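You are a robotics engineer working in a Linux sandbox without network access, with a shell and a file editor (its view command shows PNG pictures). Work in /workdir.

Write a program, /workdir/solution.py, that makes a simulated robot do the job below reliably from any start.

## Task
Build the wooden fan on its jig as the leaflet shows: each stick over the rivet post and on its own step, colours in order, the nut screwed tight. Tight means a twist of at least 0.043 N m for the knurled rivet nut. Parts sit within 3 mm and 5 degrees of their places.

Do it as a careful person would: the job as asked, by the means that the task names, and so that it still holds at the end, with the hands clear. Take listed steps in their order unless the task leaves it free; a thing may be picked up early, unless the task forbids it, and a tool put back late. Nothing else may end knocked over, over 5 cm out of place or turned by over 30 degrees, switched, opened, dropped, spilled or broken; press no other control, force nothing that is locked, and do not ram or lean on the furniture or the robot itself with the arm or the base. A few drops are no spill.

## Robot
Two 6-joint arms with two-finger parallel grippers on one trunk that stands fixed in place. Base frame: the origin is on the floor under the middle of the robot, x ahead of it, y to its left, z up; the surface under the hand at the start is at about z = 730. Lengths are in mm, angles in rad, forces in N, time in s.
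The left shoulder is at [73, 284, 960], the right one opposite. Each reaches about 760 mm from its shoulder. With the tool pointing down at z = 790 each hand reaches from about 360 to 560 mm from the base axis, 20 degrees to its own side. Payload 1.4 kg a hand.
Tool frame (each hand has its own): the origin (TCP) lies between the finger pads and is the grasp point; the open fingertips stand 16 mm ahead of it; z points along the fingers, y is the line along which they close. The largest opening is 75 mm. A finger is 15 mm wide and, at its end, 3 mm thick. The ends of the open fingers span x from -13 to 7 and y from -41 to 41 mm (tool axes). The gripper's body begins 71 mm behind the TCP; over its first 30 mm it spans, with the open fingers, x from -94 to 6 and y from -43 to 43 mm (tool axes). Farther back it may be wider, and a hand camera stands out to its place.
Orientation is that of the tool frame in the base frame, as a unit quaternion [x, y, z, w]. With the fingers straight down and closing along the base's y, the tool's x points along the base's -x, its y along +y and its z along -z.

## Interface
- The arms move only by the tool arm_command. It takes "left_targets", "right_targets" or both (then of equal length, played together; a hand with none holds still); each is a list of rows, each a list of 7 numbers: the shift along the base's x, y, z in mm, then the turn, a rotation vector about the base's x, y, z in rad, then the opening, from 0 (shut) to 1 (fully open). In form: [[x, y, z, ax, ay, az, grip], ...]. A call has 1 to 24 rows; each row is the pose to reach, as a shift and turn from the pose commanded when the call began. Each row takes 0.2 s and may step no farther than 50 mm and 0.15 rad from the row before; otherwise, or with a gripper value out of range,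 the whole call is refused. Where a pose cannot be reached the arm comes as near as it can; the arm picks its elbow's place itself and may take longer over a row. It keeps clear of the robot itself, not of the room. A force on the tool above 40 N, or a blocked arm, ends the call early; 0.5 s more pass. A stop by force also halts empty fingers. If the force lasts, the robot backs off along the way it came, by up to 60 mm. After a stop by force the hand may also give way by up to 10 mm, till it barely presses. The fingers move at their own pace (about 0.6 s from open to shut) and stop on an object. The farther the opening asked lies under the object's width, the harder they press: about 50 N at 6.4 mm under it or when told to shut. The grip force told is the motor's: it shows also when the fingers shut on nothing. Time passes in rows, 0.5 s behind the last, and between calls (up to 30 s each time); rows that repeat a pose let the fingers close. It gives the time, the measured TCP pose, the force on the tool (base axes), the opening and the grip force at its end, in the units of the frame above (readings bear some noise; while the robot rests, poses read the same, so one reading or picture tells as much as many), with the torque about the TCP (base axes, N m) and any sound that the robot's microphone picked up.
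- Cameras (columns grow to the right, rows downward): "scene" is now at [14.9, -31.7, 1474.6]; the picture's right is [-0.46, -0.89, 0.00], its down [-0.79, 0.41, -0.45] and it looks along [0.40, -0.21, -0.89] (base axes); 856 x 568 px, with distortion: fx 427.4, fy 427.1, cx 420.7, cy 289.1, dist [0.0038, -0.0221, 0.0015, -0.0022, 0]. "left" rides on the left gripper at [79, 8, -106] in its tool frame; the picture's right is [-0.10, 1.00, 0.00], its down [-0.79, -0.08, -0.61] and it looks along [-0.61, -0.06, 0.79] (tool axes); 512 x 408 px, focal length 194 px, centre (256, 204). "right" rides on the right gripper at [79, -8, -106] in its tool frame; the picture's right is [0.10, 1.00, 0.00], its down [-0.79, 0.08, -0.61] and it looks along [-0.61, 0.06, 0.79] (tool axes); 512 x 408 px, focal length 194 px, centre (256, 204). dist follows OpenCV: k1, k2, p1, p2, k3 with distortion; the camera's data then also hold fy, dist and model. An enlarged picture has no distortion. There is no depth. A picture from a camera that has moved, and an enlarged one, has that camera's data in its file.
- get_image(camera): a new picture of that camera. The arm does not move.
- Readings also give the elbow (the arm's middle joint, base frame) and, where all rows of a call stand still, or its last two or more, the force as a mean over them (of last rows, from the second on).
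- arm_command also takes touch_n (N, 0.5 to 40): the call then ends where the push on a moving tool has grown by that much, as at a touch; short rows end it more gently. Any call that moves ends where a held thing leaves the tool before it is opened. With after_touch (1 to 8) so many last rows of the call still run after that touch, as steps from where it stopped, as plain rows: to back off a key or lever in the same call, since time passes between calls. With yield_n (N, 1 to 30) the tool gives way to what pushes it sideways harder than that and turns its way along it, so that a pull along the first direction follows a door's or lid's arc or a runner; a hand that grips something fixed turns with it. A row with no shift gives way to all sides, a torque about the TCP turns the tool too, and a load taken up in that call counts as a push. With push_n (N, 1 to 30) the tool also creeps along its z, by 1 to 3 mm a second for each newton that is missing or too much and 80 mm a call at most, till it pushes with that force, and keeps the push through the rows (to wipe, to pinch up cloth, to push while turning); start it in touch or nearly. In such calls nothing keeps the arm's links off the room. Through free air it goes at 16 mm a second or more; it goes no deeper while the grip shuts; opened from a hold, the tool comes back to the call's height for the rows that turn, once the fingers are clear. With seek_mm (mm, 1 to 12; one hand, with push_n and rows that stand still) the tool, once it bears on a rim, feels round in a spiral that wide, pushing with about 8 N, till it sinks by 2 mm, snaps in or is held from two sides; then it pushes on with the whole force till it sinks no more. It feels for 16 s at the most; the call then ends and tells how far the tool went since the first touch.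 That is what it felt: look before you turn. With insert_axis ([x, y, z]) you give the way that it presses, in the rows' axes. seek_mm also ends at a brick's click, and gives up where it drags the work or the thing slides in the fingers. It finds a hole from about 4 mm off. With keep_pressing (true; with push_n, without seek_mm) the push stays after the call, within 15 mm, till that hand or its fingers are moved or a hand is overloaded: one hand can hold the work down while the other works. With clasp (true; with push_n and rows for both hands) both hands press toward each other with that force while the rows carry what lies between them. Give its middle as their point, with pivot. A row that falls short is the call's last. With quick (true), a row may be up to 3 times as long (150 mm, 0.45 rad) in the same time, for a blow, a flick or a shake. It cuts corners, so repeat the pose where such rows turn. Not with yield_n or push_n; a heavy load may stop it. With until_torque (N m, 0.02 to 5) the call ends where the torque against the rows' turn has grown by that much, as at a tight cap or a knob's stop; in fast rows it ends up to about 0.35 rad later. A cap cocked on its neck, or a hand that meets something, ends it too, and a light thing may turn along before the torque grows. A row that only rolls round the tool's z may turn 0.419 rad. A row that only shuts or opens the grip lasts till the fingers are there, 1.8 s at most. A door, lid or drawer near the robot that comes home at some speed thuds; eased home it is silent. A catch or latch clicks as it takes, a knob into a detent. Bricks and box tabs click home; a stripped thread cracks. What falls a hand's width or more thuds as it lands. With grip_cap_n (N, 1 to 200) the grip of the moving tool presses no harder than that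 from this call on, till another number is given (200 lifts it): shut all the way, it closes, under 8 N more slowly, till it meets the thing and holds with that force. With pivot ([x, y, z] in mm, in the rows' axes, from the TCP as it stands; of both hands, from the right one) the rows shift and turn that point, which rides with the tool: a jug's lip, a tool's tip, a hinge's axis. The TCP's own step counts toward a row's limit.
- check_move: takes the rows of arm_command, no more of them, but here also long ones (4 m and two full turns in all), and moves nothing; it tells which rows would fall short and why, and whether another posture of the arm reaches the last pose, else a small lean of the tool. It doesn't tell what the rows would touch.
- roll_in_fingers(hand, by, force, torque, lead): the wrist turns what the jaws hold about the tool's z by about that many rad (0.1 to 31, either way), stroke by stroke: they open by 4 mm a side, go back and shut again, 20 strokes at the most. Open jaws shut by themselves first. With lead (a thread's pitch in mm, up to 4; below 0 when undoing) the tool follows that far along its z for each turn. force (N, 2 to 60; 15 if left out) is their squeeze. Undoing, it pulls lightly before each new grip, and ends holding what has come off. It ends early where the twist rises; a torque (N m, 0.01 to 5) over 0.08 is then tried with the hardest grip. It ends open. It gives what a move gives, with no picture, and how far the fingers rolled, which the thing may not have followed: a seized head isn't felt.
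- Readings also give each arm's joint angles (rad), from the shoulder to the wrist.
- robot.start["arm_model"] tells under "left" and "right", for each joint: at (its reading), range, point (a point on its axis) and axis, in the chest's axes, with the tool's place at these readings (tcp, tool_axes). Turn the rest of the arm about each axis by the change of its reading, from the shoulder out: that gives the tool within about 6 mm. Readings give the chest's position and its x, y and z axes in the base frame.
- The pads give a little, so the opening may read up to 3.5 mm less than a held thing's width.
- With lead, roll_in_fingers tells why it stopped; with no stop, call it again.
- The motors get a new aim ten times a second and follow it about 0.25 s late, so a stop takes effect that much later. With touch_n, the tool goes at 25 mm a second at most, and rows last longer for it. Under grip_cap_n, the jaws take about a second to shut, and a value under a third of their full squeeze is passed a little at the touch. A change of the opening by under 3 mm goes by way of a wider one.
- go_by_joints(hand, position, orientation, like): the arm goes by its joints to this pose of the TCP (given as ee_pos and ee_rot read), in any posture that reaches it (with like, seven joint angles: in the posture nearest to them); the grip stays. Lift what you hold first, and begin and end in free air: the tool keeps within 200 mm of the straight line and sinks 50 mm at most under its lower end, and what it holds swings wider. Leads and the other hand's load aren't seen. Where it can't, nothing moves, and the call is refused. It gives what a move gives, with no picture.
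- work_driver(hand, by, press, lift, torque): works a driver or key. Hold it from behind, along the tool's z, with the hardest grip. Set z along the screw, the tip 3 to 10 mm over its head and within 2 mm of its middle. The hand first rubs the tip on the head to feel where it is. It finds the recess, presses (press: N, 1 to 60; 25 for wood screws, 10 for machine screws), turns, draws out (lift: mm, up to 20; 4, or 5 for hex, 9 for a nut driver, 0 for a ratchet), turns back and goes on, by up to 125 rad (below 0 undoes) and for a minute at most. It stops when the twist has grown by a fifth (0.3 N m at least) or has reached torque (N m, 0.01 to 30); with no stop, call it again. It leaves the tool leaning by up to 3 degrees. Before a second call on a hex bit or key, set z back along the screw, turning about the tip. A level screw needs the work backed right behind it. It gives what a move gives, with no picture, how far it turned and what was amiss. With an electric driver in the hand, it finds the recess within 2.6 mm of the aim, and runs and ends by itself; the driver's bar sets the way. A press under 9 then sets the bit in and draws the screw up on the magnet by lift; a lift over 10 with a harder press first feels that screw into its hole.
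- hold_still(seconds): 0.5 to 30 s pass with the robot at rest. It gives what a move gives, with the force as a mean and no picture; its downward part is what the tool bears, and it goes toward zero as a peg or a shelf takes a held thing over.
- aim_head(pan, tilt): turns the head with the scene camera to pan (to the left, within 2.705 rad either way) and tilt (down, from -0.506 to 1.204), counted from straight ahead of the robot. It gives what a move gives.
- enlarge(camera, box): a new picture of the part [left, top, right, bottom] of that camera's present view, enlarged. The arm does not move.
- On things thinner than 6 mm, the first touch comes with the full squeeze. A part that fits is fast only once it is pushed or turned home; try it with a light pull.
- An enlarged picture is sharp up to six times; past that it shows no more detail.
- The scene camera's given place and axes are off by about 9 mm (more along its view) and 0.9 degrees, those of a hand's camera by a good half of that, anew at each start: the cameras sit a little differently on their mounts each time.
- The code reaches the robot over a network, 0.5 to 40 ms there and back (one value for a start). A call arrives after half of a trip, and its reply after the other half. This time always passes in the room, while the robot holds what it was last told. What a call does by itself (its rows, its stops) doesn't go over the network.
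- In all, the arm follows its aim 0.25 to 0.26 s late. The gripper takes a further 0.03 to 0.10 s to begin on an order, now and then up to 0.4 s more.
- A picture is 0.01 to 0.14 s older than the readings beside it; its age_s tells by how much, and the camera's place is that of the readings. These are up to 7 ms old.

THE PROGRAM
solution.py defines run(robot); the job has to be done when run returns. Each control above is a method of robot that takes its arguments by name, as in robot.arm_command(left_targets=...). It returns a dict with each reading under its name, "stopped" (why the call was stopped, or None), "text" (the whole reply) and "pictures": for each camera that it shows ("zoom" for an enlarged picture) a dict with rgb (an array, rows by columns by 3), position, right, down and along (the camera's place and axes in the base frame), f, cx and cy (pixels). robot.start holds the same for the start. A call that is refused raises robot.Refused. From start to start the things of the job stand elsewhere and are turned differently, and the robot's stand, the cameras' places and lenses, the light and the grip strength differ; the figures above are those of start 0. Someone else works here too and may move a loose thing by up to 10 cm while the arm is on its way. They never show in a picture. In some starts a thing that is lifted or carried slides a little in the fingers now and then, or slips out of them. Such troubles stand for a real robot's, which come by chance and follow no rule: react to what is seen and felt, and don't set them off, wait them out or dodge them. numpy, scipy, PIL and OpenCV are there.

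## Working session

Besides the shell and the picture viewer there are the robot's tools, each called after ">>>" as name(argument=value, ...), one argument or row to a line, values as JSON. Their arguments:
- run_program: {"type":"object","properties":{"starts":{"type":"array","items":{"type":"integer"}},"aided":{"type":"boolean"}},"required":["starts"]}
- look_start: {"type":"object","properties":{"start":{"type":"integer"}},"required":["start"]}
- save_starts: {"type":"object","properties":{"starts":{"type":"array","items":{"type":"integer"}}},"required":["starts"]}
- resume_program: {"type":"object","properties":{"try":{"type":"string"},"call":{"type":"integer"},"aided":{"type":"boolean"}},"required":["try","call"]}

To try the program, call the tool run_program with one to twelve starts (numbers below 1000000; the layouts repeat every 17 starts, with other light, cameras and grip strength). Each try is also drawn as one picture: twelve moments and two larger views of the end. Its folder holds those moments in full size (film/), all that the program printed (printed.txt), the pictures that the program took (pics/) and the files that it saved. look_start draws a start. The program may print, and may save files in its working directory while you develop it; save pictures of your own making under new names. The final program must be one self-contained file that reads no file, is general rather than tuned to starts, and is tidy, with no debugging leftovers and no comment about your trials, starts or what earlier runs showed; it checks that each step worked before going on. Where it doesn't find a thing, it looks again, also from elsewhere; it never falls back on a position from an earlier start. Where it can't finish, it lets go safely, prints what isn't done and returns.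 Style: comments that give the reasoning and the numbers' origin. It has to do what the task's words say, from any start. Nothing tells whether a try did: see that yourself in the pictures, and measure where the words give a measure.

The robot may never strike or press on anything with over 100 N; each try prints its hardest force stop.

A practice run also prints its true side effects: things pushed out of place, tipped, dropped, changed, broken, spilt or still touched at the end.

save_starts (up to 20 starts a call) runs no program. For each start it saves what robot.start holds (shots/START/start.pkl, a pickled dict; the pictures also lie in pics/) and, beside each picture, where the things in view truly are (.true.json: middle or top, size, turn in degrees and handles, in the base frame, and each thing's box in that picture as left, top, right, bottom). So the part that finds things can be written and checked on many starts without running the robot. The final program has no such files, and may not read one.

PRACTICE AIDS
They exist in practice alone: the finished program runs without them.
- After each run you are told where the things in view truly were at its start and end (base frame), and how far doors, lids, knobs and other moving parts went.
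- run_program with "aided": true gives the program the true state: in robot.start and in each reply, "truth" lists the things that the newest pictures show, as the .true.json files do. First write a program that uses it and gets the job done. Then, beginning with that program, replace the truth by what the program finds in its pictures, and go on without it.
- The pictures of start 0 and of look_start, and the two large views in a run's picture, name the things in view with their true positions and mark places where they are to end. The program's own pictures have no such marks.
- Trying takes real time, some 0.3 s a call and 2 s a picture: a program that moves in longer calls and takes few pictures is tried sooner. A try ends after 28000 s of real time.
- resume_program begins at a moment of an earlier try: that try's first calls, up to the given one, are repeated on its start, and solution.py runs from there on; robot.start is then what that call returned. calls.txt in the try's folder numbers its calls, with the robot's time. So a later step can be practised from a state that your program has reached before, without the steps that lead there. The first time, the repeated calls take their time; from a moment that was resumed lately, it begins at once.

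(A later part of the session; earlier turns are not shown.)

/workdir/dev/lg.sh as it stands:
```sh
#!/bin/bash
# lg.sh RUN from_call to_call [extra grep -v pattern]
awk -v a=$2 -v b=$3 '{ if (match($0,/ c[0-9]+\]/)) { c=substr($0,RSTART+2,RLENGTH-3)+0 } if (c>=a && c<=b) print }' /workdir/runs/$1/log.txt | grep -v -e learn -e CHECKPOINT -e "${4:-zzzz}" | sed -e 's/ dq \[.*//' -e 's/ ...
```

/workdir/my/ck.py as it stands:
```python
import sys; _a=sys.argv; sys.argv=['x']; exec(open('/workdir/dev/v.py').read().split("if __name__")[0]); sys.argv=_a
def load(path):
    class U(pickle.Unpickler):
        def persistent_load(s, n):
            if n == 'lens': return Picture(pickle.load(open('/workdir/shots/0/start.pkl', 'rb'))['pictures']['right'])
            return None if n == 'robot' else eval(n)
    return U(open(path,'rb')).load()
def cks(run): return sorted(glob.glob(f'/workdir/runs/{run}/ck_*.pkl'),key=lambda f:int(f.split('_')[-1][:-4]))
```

```bash
cd /workdir; python3 my/k3.py 2>&1 | head -24; for s in 138 140 144; do dev/lg.sh 032_start$s 0 3000 fit | grep swing | head -9 | cut -c1-150; echo; done
```

```text
136 l +4(2)    +22(5)            +10(15)            /-12(7)          +8(3)    +8(2)   
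136 r +4(1)    +43(3)            +14(4)             /-44(4)          +11(3)   +4(4)   
137 l +4(1)    +25(4)            +7(4)              /-5(4)           +9(2)    +10(2)  
137 r +3(2)    +18(5)            +10(3)             /-8(3)           +11(3)   +8(2)   
138 l +5(1)    +23(4)            +9(7)              /-9(5)           +12(2)   +7(2)   
138 r +5(1)    +21(4)            +12(5)             /-12(5)          +9(2)    +8(1)   
139 l +5(2)    +35(7)            +17(6)             /-32(14)         +12(2)   +7(3)   
139 r +5(2)    +24(6)            +8(5)              /-9(3)           +11(3)   +9(3)   
140 l +5(1)    +25(4)            +7(6)              /-7(4)           +12(3)   +7(3)   
140 r +4(2)    +17(3)            +9(2)              /-7(3)           +12(2)   +11(3)  
141 l +6(2)    +23(5)            +10(6)             /-11(6)          +11(2)   +6(3)   
141 r +2(1)    +25(4)            +8(6)              /-4(5)           +11(3)   +10(2)  
142 l +7(1)    +23(3)            +12(5)             /-13(5)          +9(2)    +7(2)   
142 r +5(1)    +21(3)            +11(8)             /-11(7)          +8(3)    +7(3)   
143 l +4(2)    +23(4)            +8(5)              /-9(5)           +11(2)   +9(1)   
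143 r +7(1)    +13(8)            +28(13)            /-22(8)          +12(2)   +14(4)  
144 l +5(2)    +24(4)            +8(6)              /-8(4)           +11(2)   +9(2)   
144 r +3(2)    +18(5)            +12(4)             /-13(5)          +12(2)   +9(2)   
145 l +5(1)    +23(4)            +9(4)              /-10(4)          +9(3)    +9(2)   
145 r +7(2)    +22(5)            +12(4)             /-14(4)          +12(2)   +11(4)  
147 l +5(1)    +23(3)            +10(9)             /-13(8)          +10(3)   +11(2)  
147 r +7(2)    +22(5)            +7(4)              /-11(5)          +9(2)    +7(2)   
149 r +5(1)    +35(6)            +25(8)             /-39(10)         +13(2)   +10(2)  
q [ 0.48  0.94  1.01 -1.92  0.14 -0.96] travel [  0.  32.  25. -56.   0.   0.] lead [ 5. 16. 10. -8.  9.  8.] trail [ 5. 28.  4. -5. 13. 11.]
[c480] swing 398 480 twist -0.03 w 30.1 F [3.5, 1.1, -1.1] miss [-0.18 -2.43 -5.43 -0.38 0.48 -0.6 ]
[c483] swing 480 315 twist 0.05 w 16.7 F [3.3, 2.2, -0.3] miss [ 0.91 -0.36 -5.14 -0.38 -0.25 0.45]
[c485] swing 315 398 twist 0.0 w 29.8 F [-3.1, -1.8, -0.8] miss [-1.84 -1.14 0.62 -0.14 0.21 0.12]
[c488] swing 398 480 twist -0.02 w 29.8 F [3.0, 1.8, -0.6] miss [-0.87 -1.87 -5.85 -0.44 0.72 -0.32]
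[c491] swing 480 315 twist 0.05 w 17.7 F [3.3, 3.3, -0.6] miss [ 1.12 -0.29 -5.66 -0.54 -0.21 0.32]
[c493] swing 315 398 twist -0.03 w 29.8 F [-1.1, -1.5, 0.2] miss [-0.57 -1.74 0.69 0.1 0.14 -0.33]
[c496] swing 398 480 twist -0.02 w 29.8 F [3.4, 3.2, -0.4] miss [-1.53 -1.87 -6.34 -0.54 0.78 -0.18]
[c499] swing 480 315 twist 0.03 w 17.7 F [3.4, 2.3, -0.4] miss [ 0.61 -1.01 -6.18 -0.74 -0.15 0.24]
[c501] swing 315 398 twist -0.04 w 29.4 F [-0.7, -0.8, 0.7] miss [-0.42 -0.26 0.69 0.22 0.01 -0.05]

[c560] swing 382 465 twist -0.09 w 29.2 F [1.3, 1.5, -1.1] miss [-0.44 -1.14 -1.39 -0.19 0.03 -0.31]
[c563] swing 465 300 twist 0.03 w 17.8 F [1.4, -0.7, -0.5] miss [ 1.72 0.55 -1.11 -0.16 -0.66 0.56]
[c565] swing 300 382 twist -0.04 w 29.8 F [-1.3, -1.1, 0.7] miss [ 0.73 -1.9 -0.97 -0.54 0.01 -0.17]
[c568] swing 382 465 twist -0.07 w 29.8 F [0.7, 1.4, -0.6] miss [ 0.32 -1.61 -0.96 -0.26 -0.25 -0.28]
[c571] swing 465 300 twist 0.05 w 17.4 F [2.2, 1.0, 0.1] miss [ 1.25 0.59 -0.37 0.14 -0.49 0.52]
[c573] swing 300 382 twist -0.02 w 29.4 F [-2.1, -2.3, 0.4] miss [-1.3 -1.85 -1.08 -0.41 0.2 -0.14]
[c576] swing 382 465 twist -0.05 w 29.4 F [1.9, 1.2, -1.6] miss [ 0.34 -1.49 -1.63 -0.25 0.17 -0.47]
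[c579] swing 465 300 twist 0.04 w 16.9 F [2.1, 1.1, 0.7] miss [ 1.09 0.73 -0.47 0.32 -0.38 0.49]
[c581] swing 300 382 twist -0.02 w 29.8 F [-1.8, -2.6, 0.0] miss [-0.59 -1.82 -1.79 -0.19 0.35 -0.17]

[c494] swing 398 480 twist -0.05 w 29.4 F [1.9, 2.2, -0.8] miss [-0.73 -1.75 -1.25 -0.69 0.2 0.07]
[c497] swing 480 315 twist 0.06 w 16.9 F [1.9, 0.8, 0.4] miss [ 1.01 -0.54 -1.65 -0.03 -0.16 0.22]
[c499] swing 315 398 twist -0.04 w 29.9 F [-0.8, -0.2, 0.7] miss [-0.2 0.23 0.97 0.1 -0.27 -0.16]
[c502] swing 398 480 twist -0.06 w 29.9 F [2.7, 0.8, -1.7] miss [-0.93 0.34 -0.73 -0.4 0.46 -0.09]
[c505] swing 480 315 twist 0.03 w 17.7 F [1.6, 0.0, 0.8] miss [ 2.36 -0.85 -1.15 -0.32 -0.37 0.46]
[c507] swing 315 398 twist 0.0 w 29.6 F [0.0, -0.3, -0.7] miss [-0.43 -1.26 -0.24 -0.23 -0.21 0.22]
[c510] swing 398 480 twist -0.05 w 29.6 F [1.5, 1.5, -0.6] miss [ 0.04 -0.93 -0.33 -0.66 0.17 -0.02]
[c513] swing 480 315 twist 0.05 w 17.4 F [1.9, 1.4, -0.2] miss [ 1.32 -0.25 -1.22 0. 0.09 0.22]
[c515] swing 315 398 twist -0.03 w 29.4 F [-1.4, -1.6, 0.5] miss [-0.53 0.96 0.67 0.26 -0.23 -0.25]
```

```bash
cd /workdir; for s in 136 137 138 139 140 141 142 143 144 145 147; do echo == $s; awk '/engage/{n++} n==1' runs/032_start$s/log.txt | awk '/let_go/{exit} {print}' | grep -A8 "sink miss" | grep -e "sink miss" -e MISS | grep -A1 "sink miss" | grep -v '^--' | sed -e 's/  */ /g' | awk '/sink/{match($0,/\) \[.*\] F/); s=substr($0,RSTART+2,20)} /MISS/{match($0,/MISS.*/); print s, "|", substr($0,RSTART,26)}' | head -5; done
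```

```text
== 136
[-0.5 -0.37 2.86 0.0 | MISS [-0.23 0.14 -7.53 -0.
== 137
[ 0.13 0.06 2.39 -0. | MISS [-0.33 -0.05 -6.59 -0
== 138
[ 0.4 0.19 1.88 -0.1 | MISS [ 0.3 0.32 -7.81 0.78
== 139
[ 0.6 -0.04 4.03 0.3 | MISS [-0.19 0.58 -5.33 0.3
[-0.39 0.28 4.26 0.0 | MISS [-0.36 1.42 -3.2 0.21
[ 0.37 -0.2 13.56 0. | MISS [ 0.66 -0.12 5.22 0.2
[-0.32 0.5 6.63 -0.0 | MISS [-0.51 2.5 -0.86 0.02
[-0.05 0.47 16. 0.14 | MISS [0.63 0.65 6.56 0.21 
== 140
[-0.08 -0.12 2.7 -0. | MISS [ 0.33 0.17 -7.8 -0.1
== 141
[-0.42 0.18 2.04 -0. | MISS [ 0.55 0.15 -7.7 -1.4
== 142
[ 0.07 -0.85 2.84 0. | MISS [ 0.91 -0.47 -6.61 -0
== 143
[-0.07 -0.13 2.82 0. | MISS [ 0.3 0.22 -7.19 -1.7
== 144
[-0.65 -0.55 2.48 -0 | MISS [-0.78 -0.71 -6.41 0.
== 145
[-0.36 -0.17 2.35 0. | MISS [ 0.22 0.1 -7.73 0.3 
== 147
[-0.2 -0.37 3.8 0.1  | MISS [-0.68 -0.33 -4.77 -0
[-0.54 -0.56 4.68 -0 | MISS [-1.03 -0.28 -4.32 -0
[ 0.41 -0.5 4.96 -0. | MISS [-1.04 -0.5 -5.63 -1.
```

```bash
cd /workdir; dev/lg.sh 032_start136 0 3000 fit | awk '/pick right/{p=1} p' | head -60; dev/lg.sh 032_start136 0 3000 fit | grep -n -B8 -A3 -m1 TROUBLE
```

```text
[c77] pick right post 
[c80] settle miss(read) [-1.47 0.46 -0.23 -0.09 0.16 0.3 ]
[c82] fingers 0 -> 4.3 49.6
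[c83] arrive right 
[c86] in hand [ -0.07 -0.02 50.66 -0.18 -0.16 -45.17] 4.3
[c86] engage right 
[c87] settle miss(read) [-0.18 0.22 -0.29 0.14 0.13 -0.14]
[c88] MISS [ 0.3 -0.05 -0.22 0.07 0. -0.16]
[c89] sink miss(read) [-0.5 -0.37 2.86 0.03 0.11 -0.05] F [-0.2, -0.7, 4.9]
[c91] in hand [ -0.51 -0.12 51.22 0.12 0.11 -45.37] 4.3
[c91] MISS [-0.23 0.14 -7.53 -0.33 -0.01 0.21]
[c91] let_go right jig
[c92] fingers 13.8 -> 13.3 0.0
[c95] post [0.78 1.06] 1.0 36
[c95] OFFSET post [ 0.78 1.06 0.01 -0.01 0.01 0. ] -8.0
[c95] PLAN 15 7.2 washer [ 287.26 -589.29 751.26] right [0. 0. 0.] [0. 0. 3.8] 0 True
[c95] pick right washer 
[c98] settle miss(read) [ 1.23 -0.5 0.76 -0.19 -0.16 -0.18]
[c100] fingers 0 -> 14.8 49.8
[c101] arrive right 
[c104] in hand [-0.1 -0.02 11.78 0.12 -0.55 -0.14] 14.8
[c105] post [-0.4 0.07] 1.0 37
[c105] engage right 
[c106] settle miss(read) [ 0.41 -0.08 0.57 -0.2 0. -0.12]
[c107] MISS [ 1.18 -0.82 0.81 -0.2 -0.2 -0.23]
[c108] settle miss(read) [-0.29 0.93 -0.06 0.03 -0.08 0.45]
[c109] MISS [-0.32 0.89 -0.08 0.1 -0.07 0.3 ]
[c110] sink miss(read) [-0.04 0.57 0.1 0.22 -0.06 0.3 ] F [0.9, -0.4, 1.8]
[c112] in hand [-0.16 -0.04 11.87 0.09 -0.44 0.17] 14.8
[c112] MISS [ 0.3 0.73 -10.01 0.22 0.02 0.11]
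[c113] sink miss(read) [-0.2 0.68 0.29 0.34 -0.09 0.22] F [0.1, -0.7, 4.7]
[c113] let_go right jig
[c114] fingers 24.0 -> 23.8 0.0
[c117] OFFSET washer [-0.3 0.92 -0.1 0.04 -0.02 0.14] 3.8
[c117] PLAN 14 16.3 guard [ 446.41 -435.1 751.31] right [0. 0. 0.] [0. 0. 7.5] 69 True
[c117] pick right guard 
[c120] settle miss(read) [ 0.99 -0.11 3. -0.14 -0.21 0.08]
[c122] settle miss(read) [-0. -0.39 0.15 0.01 -0.1 -0.29]
[c124] fingers 0 -> 10.7 50.0
[c125] arrive right 
[c129] in hand [35.96 -0.07 10.24 0.05 -0.23 0. ] 10.7
[c130] post [0.21 0.92] 1.0 29
[c130] engage right 
[c131] settle miss(read) [-0.07 0.41 0.6 -0.04 -0.09 0.21]
[c132] MISS [ 0.49 0.13 0.65 -0.1 -0.15 0.25]
[c133] sink miss(read) [-1.08 -0.38 -0.14 -0.3 0.12 0.25] F [-0.2, -0.4, 1.4]
[c135] in hand [35.92 -0.04 10.08 0.12 -0.07 0.04] 10.7
[c135] MISS [ -0.95 -0.25 -10.01 -0.39 0.06 0.3 ]
[c136] sink miss(read) [-0.2 0.1 0.54 -0.23 0.04 0.29] F [-0.4, -0.1, 1.1]
[c136] let_go right jig
[c137] fingers 19.0 -> 18.8 0.1
[c140] OFFSET guard [ 0.37 -0.25 0.63 -0.02 -0.01 0.46] 7.5
[c140] PLAN 13 10.0 red [334.93 154.99 750.46] left [-9.98 7.98 -0.7 ] [0. 0. 9.7] 56 True
[c142] pick left red 
[c145] settle miss(read) [-1.1 -0.11 1.78 -0.08 0.22 0.1 ]
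[c147] settle miss(read) [ 1.3 0.89 0.35 -0.19 -0.19 0.05]
[c149] fingers 0 -> 10.7 50.1
[c150] arrive left 
[c154] in hand [34.39 0.12 16.59 -9.08 -7.67 -0.32] 10.7
[c155] post [-0.17 0.16] 0.97 30
98-[c188] settle miss(read) [ 0.98 0.32 1.39 0.05 -0. 0.07]
99-[c189] MISS [0.46 0.25 1.3 0.09 0.02 0.01]
100-[c190] sink miss(read) [ 0.19 -0.33 1.14 0.09 0.02 0.01] F [0.2, -0.1, 1.7]
101-[c192] in hand [ 35.04 0.38 15.05 -12.23 -7.14 -0.23] 10.7
102-[c192] MISS [ 0.75 -0.27 -8.16 -0.81 -0.53 0.04]
103-[c193] sink miss(read) [ 0.42 0.22 1.28 -0.28 -0.02 0.26] F [-1.3, 1.1, 2.0]
104-[c193] let_go left jig
105-[c194] fingers 19.0 -> 18.6 0.0
106:[c195] TROUBLE the orange is not where it was
107-[c195] withdraw
108-[c196] fingers 26.6 -> 26.7 0.1
109-[c198] CALL go_by_joints {'hand': 'left', 'position': [333.3, -161.8, 813.7], 'orientation': [-0.374, 0.927, -0.011, -0.033], 'like': [0.934, 1.33, 0.0, 0.372, 1.436, 1.5
```

```bash
cd /workdir; dev/lg.sh 032_start136 194 3000 fit | cut -c1-120 | awk '/pick right/{p=1} p' | head -50
```

```text
[c227] pick right orange 
[c230] settle miss(read) [-1.11 -1.38 6.55 -0.56 0.22 0.03]
[c232] settle miss(read) [-1.2 -0.01 5.8 -0.07 0.43 0.3 ]
[c234] settle miss(read) [-1.11 -1.58 6.16 -0.23 0.3 0.27]
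[c236] settle miss(read) [-0.97 -0.82 6.12 -0.51 0.3 0.09]
[c238] fingers 0 -> 0.0 38.9
[c239] fingers 30.0 -> 29.6 0.1
[c239] TROUBLE the orange is not where it was
[c239] withdraw
[c240] fingers 37.6 -> 37.4 0.1
[c242] CALL go_by_joints {'hand': 'right', 'position': [343.0, -199.2, 859.1], 'orientation': [-0.405, 0.898, -0.153, 0.
[c242] look_round 
[c256] SEARCHED right [ 299.07 -211.61 900.86] missing [] [('washer', [249.0, 129.0, 749.0]), ('nut', [217.0, -415.0, 74
[c256] PLAN 12 17.8 orange [ 320.56 -228.06 751.35] right [-15. 0. 0.] [ 0. 0. 11.9] 44 True
[c256] pick right orange 
[c259] settle miss(read) [-2.07 -1.64 5.4 -0.32 0.53 0.15]
[c261] settle miss(read) [-2.66 -1.65 4.88 -0.58 0.26 0.26]
[c263] settle miss(read) [-1.79 -1.29 4.79 -0.41 0.41 0.15]
[c265] settle miss(read) [-4.47 -2.74 4.42 -0.54 0.78 0.09]
[c267] fingers 0 -> 0.0 38.3
[c268] fingers 30.0 -> 29.6 0.2
[c268] TROUBLE the orange is not where it was
[c268] withdraw
[c269] fingers 37.6 -> 37.4 0.1
[c271] CALL go_by_joints {'hand': 'right', 'position': [340.0, -202.1, 859.0], 'orientation': [-0.411, 0.896, -0.157, 0.
[c271] look_round 
[c285] SEARCHED right [ 299.9 -209.86 900.26] missing [] [('washer', [249.0, 129.0, 749.0]), ('nut', [217.0, -415.0, 743
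[c285] PLAN 12 17.6 orange [ 322.19 -226.83 751.2 ] right [-15. 0. 0.] [ 0. 0. 11.9] 44 True
[c285] pick right orange 
[c288] settle miss(read) [-2.87 -1.88 4.11 -0.32 0.66 0.09]
[c290] settle miss(read) [-3.28 -2.51 4.54 -0.54 0.43 0.26]
[c292] settle miss(read) [-1.94 -0.58 4.5 -0.26 0.52 0.07]
[c294] settle miss(read) [-3.27 -1.96 4.57 -0.14 0.72 -0.05]
[c296] fingers 0 -> 0.0 38.2
[c297] fingers 30.0 -> 29.6 0.2
[c297] TROUBLE the orange is not where it was
[c297] withdraw
[c298] fingers 37.6 -> 37.4 0.0
[c300] CALL go_by_joints {'hand': 'right', 'position': [343.1, -202.9, 857.5], 'orientation': [-0.407, 0.897, -0.156, 0.
[c300] look_round 
[c314] SEARCHED right [ 299.49 -211.12 900.41] missing [] [('washer', [248.0, 129.0, 749.0]), ('nut', [217.0, -415.0, 74
[c314] PLAN 12 18.3 orange [ 321.26 -226.42 751.4 ] right [-15. 0. 0.] [ 0. 0. 11.9] 44 True
[c314] pick right orange 
[c317] settle miss(read) [-2.14 -0.52 4.08 -0.08 0.56 -0.24]
[c319] settle miss(read) [-1.28 -1.18 4.41 -0.34 0.32 0.01]
[c321] settle miss(read) [-1.79 -1.6 4.65 -0.35 0.41 0.13]
[c323] settle miss(read) [-2.06 -1.21 4.62 -0.32 0.52 -0.01]
[c325] fingers 0 -> 0.0 38.9
[c326] fingers 30.0 -> 29.6 0.1
[c326] TROUBLE the orange is not where it was
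```

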